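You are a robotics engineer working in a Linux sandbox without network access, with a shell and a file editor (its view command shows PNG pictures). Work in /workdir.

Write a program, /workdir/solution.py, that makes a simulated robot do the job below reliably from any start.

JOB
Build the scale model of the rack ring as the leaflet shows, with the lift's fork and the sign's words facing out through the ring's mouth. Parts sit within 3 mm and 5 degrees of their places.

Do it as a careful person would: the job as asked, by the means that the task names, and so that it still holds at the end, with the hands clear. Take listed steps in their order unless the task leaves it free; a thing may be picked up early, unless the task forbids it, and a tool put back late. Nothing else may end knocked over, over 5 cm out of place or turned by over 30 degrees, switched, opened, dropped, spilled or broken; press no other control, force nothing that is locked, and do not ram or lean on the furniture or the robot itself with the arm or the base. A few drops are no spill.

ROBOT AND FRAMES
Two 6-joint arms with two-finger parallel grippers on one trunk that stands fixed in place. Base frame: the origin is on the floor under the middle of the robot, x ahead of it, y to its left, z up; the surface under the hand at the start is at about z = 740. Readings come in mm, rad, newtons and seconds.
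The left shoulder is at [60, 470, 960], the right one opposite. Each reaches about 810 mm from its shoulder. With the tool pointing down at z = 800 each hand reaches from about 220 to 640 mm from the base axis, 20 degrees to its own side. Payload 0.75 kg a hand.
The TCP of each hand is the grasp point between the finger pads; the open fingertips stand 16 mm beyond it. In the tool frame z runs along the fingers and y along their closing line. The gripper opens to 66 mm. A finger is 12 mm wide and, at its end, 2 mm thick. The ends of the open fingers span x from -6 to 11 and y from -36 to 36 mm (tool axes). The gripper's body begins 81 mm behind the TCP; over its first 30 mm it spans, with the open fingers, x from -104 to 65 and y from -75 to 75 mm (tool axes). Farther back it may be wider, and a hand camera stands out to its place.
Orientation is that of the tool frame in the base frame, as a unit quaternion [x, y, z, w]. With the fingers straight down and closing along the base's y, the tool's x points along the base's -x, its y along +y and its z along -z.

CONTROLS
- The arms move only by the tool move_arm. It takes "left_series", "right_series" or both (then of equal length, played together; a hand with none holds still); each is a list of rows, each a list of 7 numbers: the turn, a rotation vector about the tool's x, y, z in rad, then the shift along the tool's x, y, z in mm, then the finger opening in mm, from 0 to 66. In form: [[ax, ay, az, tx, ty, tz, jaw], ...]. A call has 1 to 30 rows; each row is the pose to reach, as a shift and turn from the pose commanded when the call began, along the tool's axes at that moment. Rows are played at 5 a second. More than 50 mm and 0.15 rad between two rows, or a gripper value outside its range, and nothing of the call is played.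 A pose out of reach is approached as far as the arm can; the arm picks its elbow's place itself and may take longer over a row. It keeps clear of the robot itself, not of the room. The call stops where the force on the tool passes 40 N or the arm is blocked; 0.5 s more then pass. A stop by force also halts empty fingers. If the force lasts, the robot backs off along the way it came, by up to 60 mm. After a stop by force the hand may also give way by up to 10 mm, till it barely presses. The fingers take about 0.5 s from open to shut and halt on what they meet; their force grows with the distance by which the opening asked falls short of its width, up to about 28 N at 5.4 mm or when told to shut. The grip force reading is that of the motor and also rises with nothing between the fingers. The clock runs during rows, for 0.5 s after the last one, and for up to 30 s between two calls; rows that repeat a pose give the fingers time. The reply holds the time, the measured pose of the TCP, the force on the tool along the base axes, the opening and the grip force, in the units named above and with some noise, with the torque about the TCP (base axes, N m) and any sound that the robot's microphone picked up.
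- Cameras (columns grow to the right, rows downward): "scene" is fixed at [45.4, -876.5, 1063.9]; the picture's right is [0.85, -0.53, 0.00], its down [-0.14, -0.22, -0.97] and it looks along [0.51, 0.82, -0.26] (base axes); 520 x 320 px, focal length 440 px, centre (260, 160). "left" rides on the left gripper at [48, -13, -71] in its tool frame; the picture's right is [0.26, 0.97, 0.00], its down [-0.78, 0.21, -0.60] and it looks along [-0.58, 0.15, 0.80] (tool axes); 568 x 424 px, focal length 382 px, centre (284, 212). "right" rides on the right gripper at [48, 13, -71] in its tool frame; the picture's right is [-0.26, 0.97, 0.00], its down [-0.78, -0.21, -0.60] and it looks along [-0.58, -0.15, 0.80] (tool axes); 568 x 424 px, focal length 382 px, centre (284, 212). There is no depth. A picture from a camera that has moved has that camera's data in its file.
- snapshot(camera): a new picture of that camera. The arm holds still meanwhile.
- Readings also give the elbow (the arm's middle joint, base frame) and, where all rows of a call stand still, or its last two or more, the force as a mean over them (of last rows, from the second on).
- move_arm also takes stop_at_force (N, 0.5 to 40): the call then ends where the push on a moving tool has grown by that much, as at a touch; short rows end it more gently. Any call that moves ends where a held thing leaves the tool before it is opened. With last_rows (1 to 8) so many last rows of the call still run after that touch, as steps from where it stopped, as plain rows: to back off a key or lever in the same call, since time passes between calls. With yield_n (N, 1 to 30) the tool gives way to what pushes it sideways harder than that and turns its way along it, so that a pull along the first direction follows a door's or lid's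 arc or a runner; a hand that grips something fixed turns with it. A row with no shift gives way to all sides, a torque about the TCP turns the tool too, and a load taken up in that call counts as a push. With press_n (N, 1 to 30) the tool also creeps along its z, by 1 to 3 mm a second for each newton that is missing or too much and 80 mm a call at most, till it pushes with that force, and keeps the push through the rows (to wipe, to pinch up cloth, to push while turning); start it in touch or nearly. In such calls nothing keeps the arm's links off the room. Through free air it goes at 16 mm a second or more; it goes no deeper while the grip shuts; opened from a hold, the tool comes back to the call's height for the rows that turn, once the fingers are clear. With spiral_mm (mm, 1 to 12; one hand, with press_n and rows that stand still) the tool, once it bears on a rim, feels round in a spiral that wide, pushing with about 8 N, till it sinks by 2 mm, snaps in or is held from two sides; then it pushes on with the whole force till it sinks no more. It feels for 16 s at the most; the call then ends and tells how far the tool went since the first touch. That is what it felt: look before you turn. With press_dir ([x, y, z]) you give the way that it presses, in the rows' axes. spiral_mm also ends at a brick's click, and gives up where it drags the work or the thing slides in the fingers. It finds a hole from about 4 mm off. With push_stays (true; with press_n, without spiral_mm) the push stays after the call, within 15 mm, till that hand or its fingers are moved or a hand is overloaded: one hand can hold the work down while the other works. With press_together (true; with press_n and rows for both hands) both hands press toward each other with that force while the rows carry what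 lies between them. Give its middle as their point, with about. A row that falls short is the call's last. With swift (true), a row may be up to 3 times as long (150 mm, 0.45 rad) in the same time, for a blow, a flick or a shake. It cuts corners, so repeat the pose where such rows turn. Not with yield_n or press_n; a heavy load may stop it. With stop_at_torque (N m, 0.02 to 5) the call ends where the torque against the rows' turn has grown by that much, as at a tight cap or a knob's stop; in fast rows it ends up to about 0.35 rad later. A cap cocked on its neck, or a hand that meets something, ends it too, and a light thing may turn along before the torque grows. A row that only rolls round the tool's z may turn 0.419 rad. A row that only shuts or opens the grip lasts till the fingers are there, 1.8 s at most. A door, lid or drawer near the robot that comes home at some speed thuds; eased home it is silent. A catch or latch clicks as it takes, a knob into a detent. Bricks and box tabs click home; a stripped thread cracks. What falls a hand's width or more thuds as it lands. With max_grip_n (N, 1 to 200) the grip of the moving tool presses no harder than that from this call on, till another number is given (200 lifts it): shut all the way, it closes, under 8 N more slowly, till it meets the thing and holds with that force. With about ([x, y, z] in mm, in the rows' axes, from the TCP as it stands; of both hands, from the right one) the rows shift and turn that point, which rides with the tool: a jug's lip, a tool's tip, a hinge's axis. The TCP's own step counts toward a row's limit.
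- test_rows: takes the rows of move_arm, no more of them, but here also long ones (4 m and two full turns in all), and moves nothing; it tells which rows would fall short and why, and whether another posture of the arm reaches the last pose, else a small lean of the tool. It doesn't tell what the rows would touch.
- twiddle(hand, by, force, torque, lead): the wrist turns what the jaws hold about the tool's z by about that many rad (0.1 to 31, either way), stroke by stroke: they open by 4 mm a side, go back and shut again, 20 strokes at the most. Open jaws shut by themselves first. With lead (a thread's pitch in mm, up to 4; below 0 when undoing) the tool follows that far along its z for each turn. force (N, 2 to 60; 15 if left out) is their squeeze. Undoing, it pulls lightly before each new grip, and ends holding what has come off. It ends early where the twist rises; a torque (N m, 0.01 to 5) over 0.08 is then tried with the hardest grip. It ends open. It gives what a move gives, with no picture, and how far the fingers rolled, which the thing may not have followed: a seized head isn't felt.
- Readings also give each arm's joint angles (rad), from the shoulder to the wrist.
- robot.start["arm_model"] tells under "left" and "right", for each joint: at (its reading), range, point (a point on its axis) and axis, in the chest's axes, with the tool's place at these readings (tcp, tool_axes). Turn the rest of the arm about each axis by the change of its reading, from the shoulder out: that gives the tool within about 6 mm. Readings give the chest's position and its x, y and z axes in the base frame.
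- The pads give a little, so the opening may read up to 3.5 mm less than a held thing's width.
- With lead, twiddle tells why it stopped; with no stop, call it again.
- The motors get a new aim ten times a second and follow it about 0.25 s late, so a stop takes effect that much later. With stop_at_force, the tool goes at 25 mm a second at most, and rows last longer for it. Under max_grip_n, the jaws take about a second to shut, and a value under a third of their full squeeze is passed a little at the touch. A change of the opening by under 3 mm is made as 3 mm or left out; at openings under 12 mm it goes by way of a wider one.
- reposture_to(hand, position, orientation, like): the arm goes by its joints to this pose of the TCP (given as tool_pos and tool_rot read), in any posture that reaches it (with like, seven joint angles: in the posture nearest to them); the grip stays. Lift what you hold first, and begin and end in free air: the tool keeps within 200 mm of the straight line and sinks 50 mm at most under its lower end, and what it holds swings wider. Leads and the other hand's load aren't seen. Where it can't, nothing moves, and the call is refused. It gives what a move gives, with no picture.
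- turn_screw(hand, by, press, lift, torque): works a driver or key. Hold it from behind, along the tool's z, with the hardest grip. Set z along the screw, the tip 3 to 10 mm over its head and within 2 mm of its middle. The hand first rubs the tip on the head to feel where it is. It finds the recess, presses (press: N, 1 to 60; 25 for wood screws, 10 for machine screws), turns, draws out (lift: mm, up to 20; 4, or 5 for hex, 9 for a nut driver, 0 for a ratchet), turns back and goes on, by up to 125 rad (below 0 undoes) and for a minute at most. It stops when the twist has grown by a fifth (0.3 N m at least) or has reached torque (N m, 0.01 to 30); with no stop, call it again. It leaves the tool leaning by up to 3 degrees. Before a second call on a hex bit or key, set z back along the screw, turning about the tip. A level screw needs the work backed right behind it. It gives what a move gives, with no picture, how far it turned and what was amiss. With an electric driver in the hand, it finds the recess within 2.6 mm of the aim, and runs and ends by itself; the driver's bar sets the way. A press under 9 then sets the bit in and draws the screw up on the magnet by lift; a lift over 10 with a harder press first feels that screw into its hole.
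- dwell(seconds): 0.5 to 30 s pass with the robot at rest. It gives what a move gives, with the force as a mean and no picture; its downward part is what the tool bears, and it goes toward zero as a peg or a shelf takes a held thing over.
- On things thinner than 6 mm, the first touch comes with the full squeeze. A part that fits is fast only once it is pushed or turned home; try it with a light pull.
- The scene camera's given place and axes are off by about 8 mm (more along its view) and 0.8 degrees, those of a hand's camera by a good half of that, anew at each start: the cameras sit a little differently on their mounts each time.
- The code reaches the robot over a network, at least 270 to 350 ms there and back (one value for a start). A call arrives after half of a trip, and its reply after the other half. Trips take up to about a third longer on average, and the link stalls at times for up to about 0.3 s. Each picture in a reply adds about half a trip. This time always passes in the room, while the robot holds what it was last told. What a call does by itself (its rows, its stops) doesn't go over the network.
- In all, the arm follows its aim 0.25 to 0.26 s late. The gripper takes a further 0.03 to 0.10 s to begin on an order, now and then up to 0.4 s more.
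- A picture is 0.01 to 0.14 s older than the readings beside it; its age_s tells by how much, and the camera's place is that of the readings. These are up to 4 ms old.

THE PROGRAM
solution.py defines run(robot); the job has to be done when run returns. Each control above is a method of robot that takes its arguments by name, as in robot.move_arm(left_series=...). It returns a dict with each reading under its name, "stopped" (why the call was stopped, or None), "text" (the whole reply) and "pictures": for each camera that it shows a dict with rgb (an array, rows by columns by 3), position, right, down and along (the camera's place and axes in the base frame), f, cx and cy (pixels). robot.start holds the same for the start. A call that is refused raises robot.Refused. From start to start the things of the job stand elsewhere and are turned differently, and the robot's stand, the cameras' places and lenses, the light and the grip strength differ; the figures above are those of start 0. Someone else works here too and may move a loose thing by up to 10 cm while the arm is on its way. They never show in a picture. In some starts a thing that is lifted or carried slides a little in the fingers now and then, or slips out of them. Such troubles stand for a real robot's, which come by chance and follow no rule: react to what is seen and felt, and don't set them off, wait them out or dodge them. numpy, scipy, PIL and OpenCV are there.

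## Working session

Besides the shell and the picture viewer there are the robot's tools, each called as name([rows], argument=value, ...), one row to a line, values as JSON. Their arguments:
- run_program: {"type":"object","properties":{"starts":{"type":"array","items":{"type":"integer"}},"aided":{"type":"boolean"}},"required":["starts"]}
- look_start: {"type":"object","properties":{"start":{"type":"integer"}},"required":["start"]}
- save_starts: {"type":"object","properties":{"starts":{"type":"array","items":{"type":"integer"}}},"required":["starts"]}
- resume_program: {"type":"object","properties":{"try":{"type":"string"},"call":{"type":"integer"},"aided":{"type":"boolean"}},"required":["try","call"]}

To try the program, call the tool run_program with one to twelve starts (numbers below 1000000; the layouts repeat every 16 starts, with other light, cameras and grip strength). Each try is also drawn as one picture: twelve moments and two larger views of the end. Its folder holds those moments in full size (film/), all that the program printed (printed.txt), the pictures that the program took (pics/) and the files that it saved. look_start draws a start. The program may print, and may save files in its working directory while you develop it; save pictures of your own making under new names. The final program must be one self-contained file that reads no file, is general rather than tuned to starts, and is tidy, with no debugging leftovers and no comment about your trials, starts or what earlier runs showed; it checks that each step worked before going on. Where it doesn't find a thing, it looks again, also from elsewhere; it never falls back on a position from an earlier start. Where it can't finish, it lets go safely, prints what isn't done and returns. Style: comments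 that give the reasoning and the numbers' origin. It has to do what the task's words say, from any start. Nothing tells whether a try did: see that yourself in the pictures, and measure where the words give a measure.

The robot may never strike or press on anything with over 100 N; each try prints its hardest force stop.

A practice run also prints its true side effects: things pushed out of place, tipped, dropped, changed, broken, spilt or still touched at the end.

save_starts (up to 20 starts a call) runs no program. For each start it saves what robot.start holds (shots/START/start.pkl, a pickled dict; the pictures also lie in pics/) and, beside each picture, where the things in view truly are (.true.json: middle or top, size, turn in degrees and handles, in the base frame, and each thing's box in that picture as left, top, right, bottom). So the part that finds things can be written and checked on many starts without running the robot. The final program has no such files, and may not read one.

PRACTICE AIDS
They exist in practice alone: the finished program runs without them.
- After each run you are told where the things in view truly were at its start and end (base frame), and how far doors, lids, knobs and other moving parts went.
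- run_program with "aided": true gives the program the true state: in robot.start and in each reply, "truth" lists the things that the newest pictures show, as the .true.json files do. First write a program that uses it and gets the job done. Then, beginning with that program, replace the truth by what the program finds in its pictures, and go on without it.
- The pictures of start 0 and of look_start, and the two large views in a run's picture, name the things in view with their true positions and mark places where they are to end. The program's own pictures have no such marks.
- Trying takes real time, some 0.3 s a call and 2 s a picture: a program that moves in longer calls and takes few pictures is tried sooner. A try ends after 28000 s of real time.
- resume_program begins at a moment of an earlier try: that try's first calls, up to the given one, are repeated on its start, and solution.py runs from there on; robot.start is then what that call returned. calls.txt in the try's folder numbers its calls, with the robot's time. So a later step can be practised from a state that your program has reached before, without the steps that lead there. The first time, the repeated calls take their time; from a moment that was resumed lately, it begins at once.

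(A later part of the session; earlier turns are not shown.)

```bash
cd /workdir; sed -n 84,149p runs/076_start263/log.txt | cut -c1-230
```

```text
[136 293s]     creep [4.   1.24 2.68] -> [ 0.8   1.34 -0.68] F [-7.4, -5.8, 3.5] [ 0.03 -0.46  0.71 -1.24  0.96  0.33]
[137 294s]     creep [-1.2  -3.16 -1.08] -> [ 0.37  0.24 -0.47] F [3.2, 3.4, 3.7] [-0.03  0.02  0.5  -1.72  1.32 -0.1 ]
[138 295s]     creep [-1.84  0.32  1.8 ] -> [ 0.1  -0.37  0.05] F [6.0, 5.5, -0.4] [ 0.06  0.14  0.32 -1.4   1.48 -0.04]
[138 295s]   home_in depth 2.5 False creeps 12 off [ 0.06  0.14  0.32 -1.4   1.48 -0.04]
[139 296s]   glide miss [-0.45  0.21  0.2  -0.32 -0.23 -5.29]
[140 298s]   glide miss [-0.11 -0.06 -0.06  0.73  0.48  1.83]
[141 299s]    slide [-0. -0. -2.] -> [0.07 0.41 0.37] F [6.5, 5.8, -3.6] z 771.4
[141 299s]   poised [ 0.21  0.1  -0.03 -0.95  0.89 12.22]
[145 302s] m8  board 502/0.74 225/0.76 [-0.02 -0.03 -0.04  0.1  -0.23  0.05] | pedestal 75/0.65 184/0.75 [-0.05 -0.21  0.04  0.15  0.05  0.  ]
[146 306s]     creep [0.88 0.88 3.8 ] -> [-0.95 -0.62 -0.44] F [-0.9, -0.6, -3.1] [ 0.37 -0.41  0.36 -0.41 -0.33 12.34]
[147 307s]     creep [ 3.44 -7.2  -7.24] -> [ 1.12 -1.02 -0.53] F [5.0, 6.0, -3.2] [ 0.6   0.26  0.74  0.24  0.88 11.88]
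[148 308s]     creep [-5.68  5.24 -0.4 ] -> [-1.42 -0.63 -3.36] F [6.5, 5.2, -2.8] [ 0.59  0.09  0.39  1.   -0.49  8.51]
[149 309s]     creep [ 0.44  1.2  -9.16] -> [1.01 1.33 1.65] F [-0.7, 0.5, 0.8] [ 0.86  0.84  0.1  -0.71  0.65 10.24]
[150 310s] STOPPED move_arm clock: 309.6
left_tool_pos: [589.5, 160.1, 898.8]
left_tool_rot: [0.851, -0.201, 0.321, 0.364]
left_contact_force: [0.1, 1.2, 0.6]
left_ft_torque: [0.01, 0.04, 0.0]
left_width: 66.0
left_finger_force: 0.1
left_joint angles: [0.342, 0.632, 0.0, 1.511, 1.391, 0.62, 1.957]
left_elbow: [271.8, 394.0, 1167.0]
right_tool_pos: [539.5, 34.6, 802.0]
right_tool_rot: [-0.457, 0.794, 0.185, 0.356]
right_contact_force: [2.2, 0.2, 0.0]
right_ft_torque: [-0.03, 0.05, 0.05]
right_width: 3.6
right_finger_force: 0.0
right_joint angles: [0.761, 0.998, 0.0, 1.04, 0.552, 0.34, -0.735]
right_elbow: [266.0, -274.0, 
[151 311s] PRINT Trouble: the right arm was stopped: stopped in row 1 (right hand): the held thing left the tool; the commanded pose is now the measured one.
[152 316s]   travel left to [ 329.24  400.01 1014.28] miss [ 0.09  0.08  0.15 -0.76  0.51  4.28] width 66.0
[153 320s]   travel right to [374.38 -99.9  944.04] miss [ 0.09  0.08 -0.09  0.53 -0.72  0.04] width 65.7
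[156 324s]   travel right to [ 384.91 -151.46  972.19] miss [-0.11  0.19  0.06  0.11 -1.34  1.36] width 65.7
[159 329s]   travel right to [ 329.93 -401.6  1011.62] miss [ 0.01 -0.29 -0.05 -0.07 -2.1   1.62] width 65.7
[160 333s]   travel left to [439.78 226.91 985.97] miss [0.14 0.24 0.33 1.29 0.89 1.  ] width 66.0
[163 337s]   travel left to [412.31 199.38 996.35] miss [-0.1  -0.02 -0.01  1.13  0.08  2.06] width 66.0
[166 346s]   travel left to [ 329.03  399.05 1012.55] miss [ 0.07  0.02  0.22 -0.97 -0.45  2.55] width 66.0
[167 351s]   travel right to [ 406.37 -139.5   985.  ] miss [-0.14 -0.04 -0.04 -0.83  0.83 -0.25] width 65.7
[170 355s]   travel right to [ 481.02 -124.39 1046.31] miss [ 0.14 -0.1   0.14  1.73  0.25  0.07] width 65.7
[173 363s]   travel right to [ 330.49 -398.49 1010.75] miss [ 0.11 -0.3   0.07  0.49  1.01  0.75] width 65.7
[174 366s]   travel left to [ 434.44  193.85 1003.34] miss [ 0.41  0.35  0.2   1.98  2.21 -1.11] width 66.0
[177 370s]   travel left to [ 398.45  160.81 1013.24] miss [-0.13  0.23  0.03  0.63  1.64  0.62] width 66.0
[180 380s]   travel left to [ 331.05  398.46 1012.34] miss [-0.04 -0.4  -0.02  1.05 -1.04  2.34] width 66.0
[181 384s]   travel right to [ 232.6   -19.56 1058.54] miss [-0.27  0.06  0.49 -1.79 -1.27 -1.26] width 65.7
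[184 390s]   travel right to [ 424.54 -247.79  967.54] miss [-0.22 -0.1  -0.27 -0.4  -0.47 -1.37] width 65.7
[187 395s]   travel right to [ 263.69  -55.72 1053.31] miss [ 0.16 -0.09  0.13 -0.34  0.15 -0.18] width 65.7
[190 399s]   travel right to [ 249.17  -69.08 1031.77] miss [ 0.01  0.23 -0.09  0.24  0.38  0.17] width 65.7
[193 404s]   travel right to [ 328.95 -398.6  1010.07] miss [-0.16  0.03 -0.12 -1.05  0.9   0.07] width 65.7
[194 407s]   travel left to [ 326.32  246.64 1056.67] miss [ 0.36  0.34 -0.06  0.62 -1.17 -0.24] width 66.0
[197 412s]   travel left to [515.02 360.02 999.53] miss [0.08 0.16 0.15 1.63 0.65 2.53] width 66.0
[200 417s]   travel left to [ 387.63  188.26 1017.87] miss [ 0.05  0.18  0.15 -0.28  0.25  0.83] width 66.0
[203 422s]   travel left to [253.29  20.36 975.3 ] miss [ 0.08  0.1  -0.22  0.15 -0.35  1.66] width 66.0
[206 430s]   travel left to [ 330.02  399.09 1009.92] miss [ 0.09 -0.24 -0.13  0.02 -0.41 -0.08] width 66.0
[207 434s]   travel right to [ 506.88 -512.23 1047.12] miss [ 0.24  0.12  0.22 -0.8  -0.07 -0.39] width 65.7
[210 439s]   travel right to [ 534.82 -352.86  972.49] miss [0.04 0.02 0.2  0.38 1.11 2.  ] width 65.7
[213 444s]   travel right to [ 665.63 -444.   1018.28] miss [-0.03 -0.21 -0.15  0.9  -1.48  0.85] width 65.7
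[216 450s]   travel right to [ 463.58 -537.43  991.86] miss [ 0.16  0.06 -0.02 -1.81  0.37 -0.07] width 65.7
[219 457s]   travel right to [ 330.66 -399.2  1011.63] miss [-0.14 -0.44 -0.31  0.66  0.3   1.63] width 65.7
[220 460s]   travel left to [ 305.09  474.46 1028.41] miss [-0.08 -0.16  0.13  0.66  0.39  0.43] width 66.0
[223 465s]   travel left to [ 513.51  459.21 1026.05] miss [ 0.13  0.02 -0.24  0.25 -0.77  0.93] width 66.0
[226 470s]   travel left to [531.96 566.33 969.84] miss [ 0.28 -0.41  0.11  0.55  0.98  1.16] width 66.0
[229 475s]   travel left to [ 317.37  651.29 1022.27] miss [-0.31 -0.1  -0.15 -1.14 -1.67  0.87] width 66.0
[231 476s] PRINT Gave up: the pedestal wasn't found. Not done: pedestal, mast, fork, bin, right, back, left, red, green, tie beam, sign.
[232 482s]   travel left to [ 330.21  399.17 1012.06] miss [ 0.02 -0.15 -0.1   0.21 -0.33  2.06] width 66.0
[232 482s] END real 406 s 63 pictures
```

```bash
cd /workdir; cat src/j_look.py
```

```text
# ======================================================================================
# Looking: what the pictures tell about the arms and the things
# ======================================================================================

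# Spreads for Vars: three turns (degrees) and three shifts (mm).
UNCALIBRATED = (4, 4, 4, 15, 15, 15)  # a camera, by the task's figures
CALIBRATED = (0.2, 0.2, 0.2, 0.9, 0.9, 0.9)  # a tool, by the scatter that the calibration leaves
MOUNTED = (0.6, 0.6, 0.6, 6, 6, 8)  # a camera on its hand, by the task's figures
REMOTE = (0.35, 0.35, 0.35, 1.6, 1.6, 1.6)  # one tool against the other
SURVEYED = (0.3, 0.3, 0.7, 2.5, 2.5, 0.9)  # the board, against a calibrated tool
RELEASED = (2, 2, 2, 1.5, 1.5, 2.5)  # a part that may or may not sit in its place
DRAGGED = (2, 2, 5, 4, 4, 2)  # a part that a finger may have caught
# A load, in the tool's axes. The fingers leave it free to slide and to swing about y; as they close it may also twist.
HELD = (0.5, 6, 0.8, 3, 0.4, 3)
GRIPPED = (2, 6, 2, 3, 0.7, 3)
SLIPPED = (2, 18, 2, 6, 0.7, 6)
TWISTED = (12, 4, 8, 2, 2, 2)  # taken askew, it turns toward square
NEAR, WIDE = (5, 3, 2), (18, 11, 6, 3, 2)  # px that a fit reaches for edges, pass by pass
ATTEMPTS = [(None, NEAR), *itertools.product(range(3), (NEAR, WIDE))]
TABLE_AREA = (200, 850, -660, 660)  # all that the arms can reach


def standing(thing):
    """The spreads for a thing on a level top; the smaller it is, the less sure is its yaw."""
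    return 0.3, 0.3, 900 / thing.shape.radius, 5, 5, 0.9


def released(part):
    return np.maximum(part.slop, RELEASED)


class View:
    """A hand camera's picture, with how both arms stood when it was taken."""

    def __init__(self, arms, arm, picture):
        self.arm, self.picture = arm, picture
        self.reads, self.widths = {a: a.read for a in arms}, {a: a.width for a in arms}

    def tool(self, arm):
        return arm.tool(self.reads[arm])

    def camera(self):
        return self.tool(self.arm) @ self.arm.mount

    def hand(self, arm, chain):
        """The shapes of a hand that can show in the picture, its tool being placed by this chain."""
        fingers = [(shape, chain + [Var(shift(Y * sign * self.widths[arm] / 2))]) for sign, shape in FINGERS.items()]
        return fingers if arm is self.arm else fingers + [(PALMS[arm.side], chain)]

    def past_fingers(self):
        """The pixels that the camera's own fingers leave free."""
        free = np.ones(self.picture.size[::-1], np.uint8)
        for shape, chain in self.hand(self.arm, [Var(inv(self.arm.mount))]):
            for solid in shape.solids[:2]:
                corners = self.picture.project(carry(product(chain), solid.corners))
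                cv2.fillConvexPoly(free, cv2.convexHull(corners.astype(np.int32)), 0)
        return cv2.erode(free, np.ones((7, 7))) > 0

    def shows(self, P, cameras, steepness, distance=1000):
        """Which points such a picture shows from each camera pose, seen at least so steeply from above."""
        rays, uv = P - cameras[..., None, :3, 3], self.picture.project(carry(inv(cameras), P))
        u, v = np.moveaxis(uv.clip(0, self.picture.size - 1).astype(int), -1, 0)
        near = norm(rays) < np.minimum(distance, -rays[..., 2] / np.sin(steepness))
        return self.picture.inside(uv) & self.past_fingers()[v, u] & near


class Scene:
    """The bench as chains of Vars; doubts gives the spreads of the things that a fit may move.

    The worker's present pose is taken as exact, so that things are found where that arm will meet them."""

    def __init__(self, bench, doubts, worker=None):
        self.worker, self.tools, self.chains = worker, {}, {}
        self.holders = {arm.load: arm for arm in bench.arms if arm.load}
        for thing in bench.known():
            doubt = doubts.get(thing)
            if thing in self.holders:
                hold = self.holders[thing].hold
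                self.chains[thing] = [Var(pose(hold[:3, :3], PINCH), doubt), Var(shift(-carry(inv(hold), PINCH)))]
            elif thing.base:
                self.chains[thing] = self.chains[thing.base] + [Var(thing.seat, doubt)]
                if thing in bench.filled.values():
                    self.chains[thing][-1].prior = inv(seat_of(thing.base.place)) @ seat_of(thing.place)
            else:
                self.chains[thing] = [Var(thing.T, doubt)]
                self.chains[thing][0].prior = flat(*thing.T[:2, 3], thing.floor, yaw_of(thing.T))

    def tool(self, view, arm):
        key = arm, view.reads[arm].tobytes()
        if key not in self.tools:
            exact = arm is self.worker and np.abs(view.reads[arm] - arm.read).max() < 0.002
            self.tools[key] = Var(view.tool(arm), None if exact else CALIBRATED if self.worker in (arm, None) else REMOTE)
        return self.tools[key]

    def chain(self, thing, view):
        return ([self.tool(view, self.holders[thing])] if thing in self.holders else []) + self.chains[thing]

    def sights(self, views, things):
        """A Sight of each of the things in each view that shows any of it."""
        sights = []
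        for view in views:
            camera = [self.tool(view, view.arm), Var(view.arm.mount)]
            hands = [(*part, 0.8) for arm in view.reads for part in view.hand(arm, [self.tool(view, arm)])]
            for thing in things:
                others = [(other.shape, self.chain(other, view), -0.3) for other in self.chains if other is not thing]
                sight = Sight(view.picture, camera, thing.shape, self.chain(thing, view), hands + others)
                sight.choose()
                sight.view, sight.thing = view, thing
                sights += [sight] * bool(sight.weight.sum() > 2)
        return sights

    def own_var(self, thing):
        return self.chains[thing][0 if thing in self.holders else -1]

    def keep(self):
        """Take the fitted poses as the true ones."""
        for thing, chain in self.chains.items():
            if thing in self.holders:
                self.holders[thing].hold = product(chain)
                thing.T = self.holders[thing].tool() @ product(chain)
            else:
                thing.move_to(product(chain))


class Lookout(Bench):
    def look(self, arm):
        reply = self.robot.dwell(seconds=0.5)  # a resting arm still creeps a little, so both are read anew
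        for either in self.arms:
            either.note(reply)
        return View(self.arms, arm, Picture(self.robot.snapshot(camera=arm.side)["pictures"][arm.side], arm.greys))

    def look_from(self, arm, Q, cost=0):
        """A view from the cheapest of these postures, the way there counted in; in a list, which may be empty."""
        for q in Q[np.argsort(cost + np.abs(Q - arm.posture()).max(1))[:4]]:
            try:
                self.travel(arm, q, OPEN)
            except NoWay:
                continue
            return [self.look(arm)]
        return []

    def peek(self, arm, target, distance, steepness=(50, 90), earlier=()):
        """A view of a point, if possible from another side than these earlier ones."""
        Q = self.viewpoints(arm, np.asarray(target, float), distance, steepness)
        along = (forward(arm.side, Q) @ arm.mount)[:, :3, 2]
        return self.look_from(arm, Q, 4 * np.max([along @ view.camera()[:3, 2] for view in earlier], 0, initial=0))

    def fitted(self, views, doubts, worker, rank, reaches):
        """A scene and its sights, fitted from the likeliest guess (rank None) or from a pose that a scan ranks high."""
        scene = Scene(self, doubts, worker)
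        sights = scene.sights(views, doubts)
        for thing in doubts:
            if thing is not worker.load:
                jog(scene.own_var(thing), [s for s in sights if s.thing is thing and s.view.arm is worker], rank)
        for view in (view for view in views if view.arm is not worker):
            for camera in aim_search([s for s in sights if s.view is view], 0.02, 0.006, most=1):
                scene.tool(view, view.arm).T = camera @ inv(view.arm.mount)
        if worker.load in doubts and rank is not None:  # what stands still settles the cameras, which then tell the hold
            fit([s for s in sights if s.thing is not worker.load], reaches)
            jog(scene.own_var(worker.load), [s for s in sights if s.thing is worker.load], rank)
        fit(sights, reaches)
        return scene, sights

    def measure(self, views, doubts, worker):
        """Refine the poses of these things. Returns those that the pictures speak against; then nothing is changed.

        Ever bolder fits are tried till one is good. A load is also fitted as if it had slipped, which must fit clearly better."""
        fits = []
        for slip in [{}] + [{worker.load: hold} for hold in (SLIPPED, TWISTED) if worker.load in doubts]:
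            for late in range(bool(slip), len(ATTEMPTS)):
                scene, sights = self.fitted(views, doubts | slip, worker, *ATTEMPTS[late])
                due, share = np.reshape([support([s]) for s in sights], (-1, 2)).T
                own = {thing: due * [s.thing is thing for s in sights] for thing in doubts}
                shares = {thing: w @ share / (w.sum() + 1e-9) for thing, w in own.items() if w.sum() > 12 or len(doubts) == 1}
                good = min(shares.values(), default=1) > 0.68 and all(share[due > 30] > 0.55)  # a true fit finds 65 to 90 %
                amiss = [thing for thing in shares if shares[thing] < 0.5]
                fits.append(((share - 0.5) @ (due / (due + 30)) - 0.01 * late - 0.1 * bool(slip), good, amiss, scene))
                _, good, amiss, scene = max(fits, key=lambda result: result[0])
                if good and late:
                    break
        if not amiss:
            scene.keep()
        return amiss

    # ---- Calibration: the readings are off by a constant angle in each joint, and the board shows by how much

    def find_board(self):
        for (x, y), arm in itertools.product(((450, 0), (350, 150), (350, -150), (550, 200), (550, -200)), self.arms):
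            for view in self.peek(arm, (x, y, TABLE), (380, 460)):
                chart = Chart([view], TABLE_AREA, 5.0)
                for T, quarter in itertools.product(chart.candidates(self.board.shape, 1, TABLE, 2), (0, 2, 1, 3)):
                    self.board.T = T @ turn(Z * quarter * np.pi / 2)  # its square outline fits four ways
                    if self.take_bearing(view):
                        return
                self.board.T = None
        raise Trouble("the board wasn't found")

    def take_bearing(self, view):
        """Find the camera's pose over the board from the picture alone, and calibrate with it."""
        best = None
        camera = Var(view.camera(), UNCALIBRATED)
        fingers = [(*part, 1.5) for part in view.hand(view.arm, [camera, Var(inv(view.arm.mount))])]
        sight = Sight(view.picture, [camera], self.board.shape, [Var(self.board.T)], fingers)
        for camera.T in aim_search([sight], 0.16, 0.1, blur=4.0):
            covariance = fit([sight], (14, 8, 4, 2))
            due, share = support([sight])
            if due > 100 and share > 0.6 and colour_match([sight], 0) > 0.6 and (best is None or share > best[0]):
                best = share, inv(self.board.T) @ camera.T, covariance, sight.pixels(BARE_DECK)
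        if best:
            self.bearings.append((view, *best[1:3]))
            view.arm.greys += best[3]
            self.fit_arms()
        view.picture.fields.clear()
        return best is not None

    def fit_mount(self, arm, views):
        """The camera's place on the hand, from the fingers' edges."""
        camera = Var(arm.given_mount, MOUNTED)
        sights = [Sight(view.picture, [camera], shape, chain) for view in views for shape, chain in view.hand(arm, [])]
        moves = shift(grid(within(18, 1.2), within(15, 1.2), within(24, 2)))
        camera.T = inv(moves[scan(sights[:4], moves, 4.0).argmax()]) @ camera.T
        covariance = fit(sights, (10, 6, 3, 2))
        arm.mount, self.mounts[arm] = camera.T, (camera.T, whitener(covariance, 0.1, 0.15))

    def fit_arms(self):
        """Least squares for the board's place and, per arm, its offsets, its tilt and its camera's mount."""
        views, cameras, covariances = zip(*self.bearings)
        weights = np.array([whitener(covariance, 0.03, 0.2) for covariance in covariances])
        reads, cameras = np.array([view.reads[view.arm] for view in views]), np.array(cameras)

        def residuals(x):
            self.board.T, parts = flat(*x[:2], TABLE, x[2]), []
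            for arm, values in zip(self.arms, x[3:].reshape(2, -1)):
                mount, weight = self.mounts[arm]
                arm.offset, arm.tilt, arm.mount = values[:6], values[6:8], nudged(mount, values[8:])
                own = np.array([view.arm is arm for view in views])
                if own.any():
                    misses = gap(self.board.T @ cameras[own], arm.tool(reads[own]) @ arm.mount)
                    parts.append((weights[own] @ misses[..., None]).ravel())
                parts += [values[:8] / DEG / [1, 0.7, 0.7, 3, 2, 3, 0.4, 0.4], weight @ values[8:]]
            return np.concatenate(parts)

        x = np.r_[self.board.T[:2, 3], yaw_of(self.board.T), *(np.r_[a.offset, a.tilt, np.zeros(6)] for a in self.arms)]
        for loss in ("linear", "soft_l1"):
            x = least_squares(residuals, x, x_scale="jac", loss=loss, f_scale=2, max_nfev=30).x
        residuals(x)

    def calibrate(self):
        """Seven bearings per arm, from postures as unlike as possible, bring the tools to within about 1 mm."""
        self.bearings, self.mounts = [], {}
        for arm in self.arms:
            self.fit_mount(arm, [View(self.arms, arm, arm.lens)])
            arm.rest()
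        self.park(self.arms[1])
        self.find_board()
        for arm in self.arms:
            self.park(self.other(arm))
            tried = [arm.posture()]
            for _ in range(14):
                Q = self.viewpoints(arm, self.board.T[:3, 3], (240, 360), (35, 90))
                novelty = norm((Q[:, None] - tried) * [2, 2, 2, 1, 1.5, 0.5]).min(1)
                for view in self.look_from(arm, Q, -4 * novelty):
                    tried.append(arm.posture())
                    self.take_bearing(view)
                views = [view for view, *_ in self.bearings if view.arm is arm]
                if len(views) == 7:
                    break
            if len(views) < 4:
                raise Trouble(f"the {arm.side} arm couldn't be calibrated")
            self.fit_mount(arm, views)
            self.fit_arms()
        return [view for view, *_ in self.bearings]

    # ---- Finding things

    def rate(self, thing, T, views, reaches=NEAR):
        """Fit a standing thing from a guess. Returns how well the pictures bear it out (0 to 1), and its pose."""
        thing.T = T
        scene = Scene(self, {thing: standing(thing)})
        sights = sorted(scene.sights(views, [thing]), key=lambda s: -s.weight.sum())[:6]
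        thing.T = None
        if not sights:
            return 0.0, T
        fit(sights, reaches)
        due, share = support(sights)
        return share * due / (due + 5) * min(1.0, 0.1 + 1.5 * colour_match(sights)), product(scene.chains[thing])

    def search(self, things, views, area=TABLE_AREA):
        """Look for these things, standing anywhere in the area. True fits rate 0.63 to 0.85, chance ones up to 0.6."""
        chart = Chart(views, area, 1.5)
        for thing in sorted(things, key=lambda thing: -thing.shape.radius):  # a small shape may fit a detail of a large one
            rated = [(0.0, None)]
            for T in chart.candidates(thing.outline, thing.turns, thing.floor, 14):
                middle = carry(T, thing.shape.centre)
                if all(other.shape.distance(carry(inv(other.T), middle)) > 6 for other in self.known()):
                    rated.append(self.rate(thing, T, views))
                if rated[-1][0] > 0.74:
                    break
            score, T = max(rated, key=lambda result: result[0])
            if 0.45 < score < 0.63:  # worth a closer look
                arm = min(self.arms, key=lambda arm: (bool(arm.load), norm(SHOULDER[arm.side] - T[:3, 3])))
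                views += self.peek(arm, carry(T, thing.shape.centre), (200, 320), (45, 80))
                score, T = self.rate(thing, T, views)
            thing.T = T if score > 0.58 else None

    def find_leaflet(self):
        """It only has to be kept clear of. Its outline is searched for behind the board, facing the robot."""
        leaflet, middle, views = self.things["leaflet"], flat(800, 0, TABLE, -90 * DEG), []
        moves = changes(grid([0], [0], within(30, 2), within(300, 15), within(160, 6), [0]))
        behind = carry(inv(middle @ moves) @ self.board.T, self.board.shape.corners[:4])[..., 1].max(1) < -105
        moves = moves[behind]
        for arm in self.arms[::-1] * 3:
            views += self.peek(arm, (760, self.board.T[1, 3] + 0.15 * SHOULDER[arm.side][1], 800), (360, 480), (25, 55))
            sights = [Sight(view.picture, [Var(view.camera())], leaflet.shape, [Var(middle)]) for view in views]
            score, leaflet.T = max((self.rate(leaflet, middle @ moves[k], views, (10, 6, 3))
                                    for k in np.argsort(-scan(sights, moves, 4.0, -300))[:12]), key=lambda result: result[0])
            if score > 0.65 and len(views) > 1:
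                break

    def find_in_holder(self, views):
        """The mast and the sign stand in their holder."""
        for name, y in (("mast", 0), ("sign", HOLDER_SIGN_AT)):
            thing = self.things[name]
            if thing.T is None and self.things["holder"].T is not None:
                thing.floor = TABLE + HOLDER_PLATE
                score, T = self.rate(thing, self.things["holder"].T @ shift(0, y, HOLDER_PLATE), views)
                thing.T = T if score > 0.4 else None

    def read_sign(self):
        """Look which face has the words, and turn the sign's pose round if need be. True if it was right."""
        sign = self.things["sign"]
        for arm in [arm for arm in self.arms if not arm.load] * 3:
            Q = self.viewpoints(arm, carry(sign.T, sign.shape.centre), (140, 280), (15, 55))
            square_on = np.abs((forward(arm.side, Q) @ arm.mount)[:, :3, 2] @ sign.T[:3, 1])
            for view in self.look_from(arm, Q[square_on > 0.45], -3 * square_on[square_on > 0.45]):
                if self.measure([view], {sign: RELEASED if sign.base else np.minimum(RELEASED, standing(sign))}, arm):
                    continue
                for sight in Scene(self, {}).sights([view], [sign]):
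                    M, picture = sight.relative(), view.picture
                    eye = inv(M)[:3, 3]
                    P = grid(within(32, 1), [1.5 * np.sign(eye[1])], np.arange(11, 23, 2))
                    uv = picture.project(carry(M, P))
                    at = tuple(np.rint(uv[sight.unhidden(eye, P, np.flatnonzero(picture.inside(uv)))]).astype(int).T[::-1])
                    if len(at[0]) > len(P) / 2:
                        # Over the letters brightness changes by 0.07 to 0.2 of itself per pixel, on the back by under 0.02.
                        change = np.median(np.hypot(*picture.gradients())[at][:, 0]) - picture.grain
                        right = (change > 0.04 * np.percentile(picture.rgb[at].mean(1), 85)) == (eye[1] < 0)
                        if not right:
                            sign.move_to(sign.T @ turn(Z * np.pi))
                        return right
        raise Trouble("the sign couldn't be read")

    def survey(self):
        views = self.calibrate()
        self.find_leaflet()
        held = [self.things["mast"], self.things["sign"]]
        for count in (5, 3, 3, 3):
            self.sweep(views, TABLE_AREA, count)
            self.search([thing for thing in self.things.values() if thing.T is None and thing not in held], views)
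            self.find_in_holder(views)
            if len(self.known()) == len(self.things):
                break
        else:
            raise Trouble("not found: " + ", ".join(name for name, thing in self.things.items() if thing.T is None))
        self.unseen, self.bearings = [], []
        # The table's edges aren't known, but it is there between the things that stand on it.
        self.table_top = ConvexHull(np.vstack([carry(thing.T, thing.dots)[:, :2] for thing in self.known()])).equations

    def sweep(self, views, area, count):
        """Add so many views per free arm, each aimed to cover the most of what has been seen the least."""
        cells = grid(np.arange(*area[:2], 30), np.arange(*area[2:], 30), [TABLE + 20])
        for arm in self.arms[::-1]:
            near = norm(cells[:, :2] - SHOULDER[arm.side][:2]) < 760
            if arm.load or not near.any():
                continue
            self.park(self.other(arm))
            own = View(self.arms, arm, arm.lens)
            own.widths[arm] = OPEN
            for _ in range(count):
                seen = sum(view.shows(cells, view.camera(), 35 * DEG, 500) * (1 if view.arm is arm else 0.7) for view in views)
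                Q = self.viewpoints(arm, self.rng.choice(cells, 4000), (290, 400), (45, 90), most=300)
                gain = own.shows(cells, forward(arm.side, Q) @ arm.mount, 35 * DEG, 500) @ (near * 0.35 ** seen)
                views += self.look_from(arm, Q, -8 * gain / (gain.max(initial=0) + 1e-9))


def whitener(covariance, degrees, mm):
    """The matrix that turns a pose's error into standard deviations, with a floor under the covariance."""
    return np.linalg.cholesky(np.linalg.inv(covariance + np.diag(np.repeat([degrees * DEG, mm], 3) ** 2))).T
```

View /workdir/runs/076_start263/film.png

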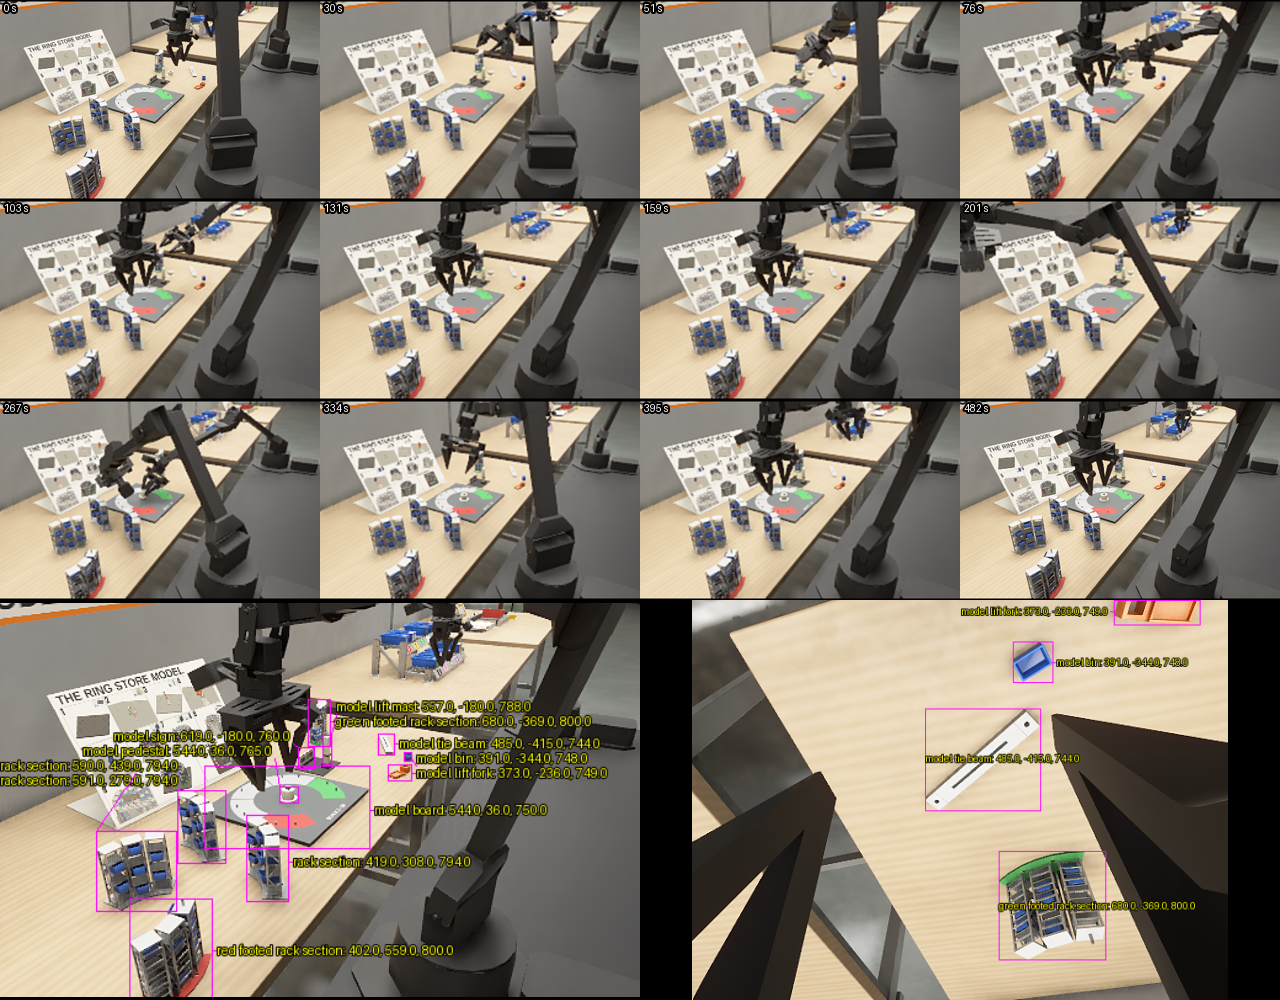

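```bash
cd /workdir; sed -n 45,84p runs/076_start263/log.txt | cut -c1-200; sed -n 140,156p runs/076_start263/calls.txt | cut -c1-150
```

```text
[87 201s] ======== ADVANCE pedestal
[87 201s] PICK pedestal right cost 3.1 lean 45 at [ 572.74 -305.92  739.31] spot None
[88 223s]   travel right to [ 542.89 -338.22  807.02] miss [-0.03 -0.06 -0.07 -0.04  0.6  -0.71] width 42.0
[90 225s] m1  pedestal 168/0.83 [ 0.11  0.06  0.96 -0.75 -1.12  0.43]
[91 227s]   glide miss [-0.41  0.05  0.1   0.07  1.1  -0.24]
[93 228s] m2  pedestal 168/0.81 198/0.84 [ 0.04 -0.   -0.07 -0.19 -0.01  0.14]
[94 231s]   glide miss [-0.23 -0.13  0.4  -0.25  0.39  0.06]
[95 232s]   glide miss [-0.15 -0.32  0.03  0.91 -0.1   1.22]
[96 233s]    slide [-0. -0. -2.] -> [ 0.04 -0.58 -2.49] F [-3.7, 0.4, 2.4] z 778.3
[96 233s]   poised [ 0.31  0.09 -0.02 -0.13  1.23  8.74]
[97 234s]     creep [-0.12  5.56  5.84] -> [-0.87  0.18 -1.02] F [-2.5, -0.8, -0.9] [ 0.02 -0.44 -0.26  0.41  0.42  7.67]
[98 235s]     creep [ -0.16  -4.36 -10.08] -> [ 0.86  0.56 -2.62] F [-3.2, 0.8, 3.5] [ 0.37  0.03 -0.08 -0.66  0.75  5.09]
[99 236s]     creep [-7.04 -0.04 -7.8 ] -> [-1.32 -0.51 -2.84] F [0.6, 0.4, 2.0] [ 0.89  0.64 -0.13  0.49  0.19  2.31]
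[100 237s]     creep [4.64 4.64 1.8 ] -> [ 0.32 -0.09 -3.01] F [-4.0, -0.4, 1.5] [ 0.53  0.14 -0.49  0.44  0.46 -0.75]
[100 237s]   home_in depth 0 True creeps 4 off [ 0.53  0.14 -0.49  0.44  0.46 -0.75]
[101 240s]   grip [36 30 24  0  0] width 28.9 force 15.1 moved [-0.09 -0.19  0.19  0.53  0.34  0.42]
[102 242s]   glide miss [-0.15  0.25  0.02 -0.36 -0.28 -1.53]
[104 243s] m3  pedestal 184/0.78 [ 0.23 -0.28 -0.4   0.54  0.39  0.9 ]
[104 243s] INSERT pedestal pedestal
[105 251s]   travel right to [534.69  34.99 817.22] miss [ 0.11 -0.28  0.11  0.32  1.37  1.78] width 28.9
[107 252s] m4  board 205/0.85 [ 0.07  0.03 -0.   -0.38 -0.81 -0.03] | pedestal 185/0.76 [-0.08 -0.13  0.05  0.07  0.   -0.04]
[108 258s]   travel left to [580.82 151.96 901.5 ] miss [ 0.17 -0.02  0.06  1.13  0.17  1.1 ] width 66.0
[114 263s] m5  board 509/0.76 203/0.84 [ 0.02  0.02  0.03 -0.11  0.08 -0.08] | pedestal 79/0.74 184/0.75 [-0.1  -0.01  0.03  0.12  0.11 -0.07]
[115 267s]   glide miss [ 0.26 -0.39 -0.21  1.25 -0.36  2.81]
[119 270s] m6  board 495/0.75 185/0.80 [-0.01 -0.03  0.   -0.08  0.14  0.41] | pedestal 72/0.69 185/0.79 [-0.09 -0.18  0.05  0.   -0.01  0.01]
[120 274s]   glide miss [-0.49  0.46 -0.01 -0.77 -0.79 -4.55]
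[121 275s]   glide miss [ 0.24 -0.11 -0.17  0.74  0.96  2.49]
[122 276s]    slide [-0. -0. -2.] -> [-0.19 -0.3  -2.36] F [0.3, -0.2, 2.4] z 769.4
[122 276s]   poised [ 0.08  0.12 -0.14 -0.72  0.59 10.14]
[126 280s] m7  board 501/0.80 204/0.78 [-0.    0.02 -0.02  0.12  0.04 -0.11] | pedestal 74/0.77 185/0.77 [ 0.   -0.07  0.01  0.11  0.03 -0.02]
[127 283s]     creep [2.08 2.12 4.04] -> [-0.52 -0.43 -0.71] F [-5.7, -5.4, 1.6] [-0.04 -0.33  0.   -0.04 -0.32  8.79]
[128 284s]     creep [ 4.2  -5.84 -5.84] -> [-0.22  0.31 -2.82] F [-2.8, -1.7, 2.2] [-0.12 -0.09  0.42 -0.49 -0.62  5.99]
[129 286s]     creep [-3.6   1.04 -4.08] -> [ 1.19 -1.14 -2.23] F [1.2, 1.2, 2.7] [0.17 0.21 0.1  0.5  0.76 3.8 ]
[130 286s]     creep [-1.96  1.64 -1.36] -> [ 0.07 -0.18 -0.68] F [-0.1, -0.5, 1.5] [0.28 0.21 0.01 0.68 0.9  3.12]
[131 288s]     creep [-0.6   1.36  1.76] -> [-0.79  0.19 -0.56] F [-1.1, -1.5, 1.0] [ 0.31 -0.01  0.04  0.62  0.12  2.55]
[132 289s]     creep [4.04 0.6  3.28] -> [-0.41  0.23 -0.2 ] F [-6.1, -5.7, 1.5] [ 0.06 -0.5   0.32  0.62 -0.45  2.29]
[133 290s]     creep [ 1.8 -3.6 -3.6] -> [-0.27  1.09  0.56] F [-2.2, -1.5, 2.9] [-0.07 -0.16  0.53 -0.64 -0.82  2.87]
[134 291s]     creep [-2.96  3.48  0.28] -> [ 0.74 -1.1  -1.7 ] F [-3.6, -3.5, 2.3] [ 0.04 -0.45  0.39  0.59  0.    1.15]
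[135 292s]     creep [ 1.04 -2.12 -2.  ] -> [ 0.23  0.47 -0.13] F [-3.3, -1.3, 1.4] [ 0.01 -0.18  0.24 -0.01  0.22  1.04]
[136 293s]     creep [4.   1.24 2.68] -> [ 0.8   1.34 -0.68] F [-7.4, -5.8, 3.5] [ 0.03 -0.46  0.71 -1.24  0.96  0.33]
140 297.6 s move_arm
141 298.6 s move_arm
142 299.9 s dwell
143 300.3 s snapshot
144 301.8 s dwell
145 302.1 s snapshot
146 305.5 s move_arm
147 306.6 s move_arm
148 307.8 s move_arm
149 308.8 s move_arm
150 309.6 s move_arm
151 310.6 s reposture_to
152 316.3 s move_arm
153 320.0 s move_arm
154 321.3 s dwell
155 321.6 s snapshot
156 324.3 s move_arm
```

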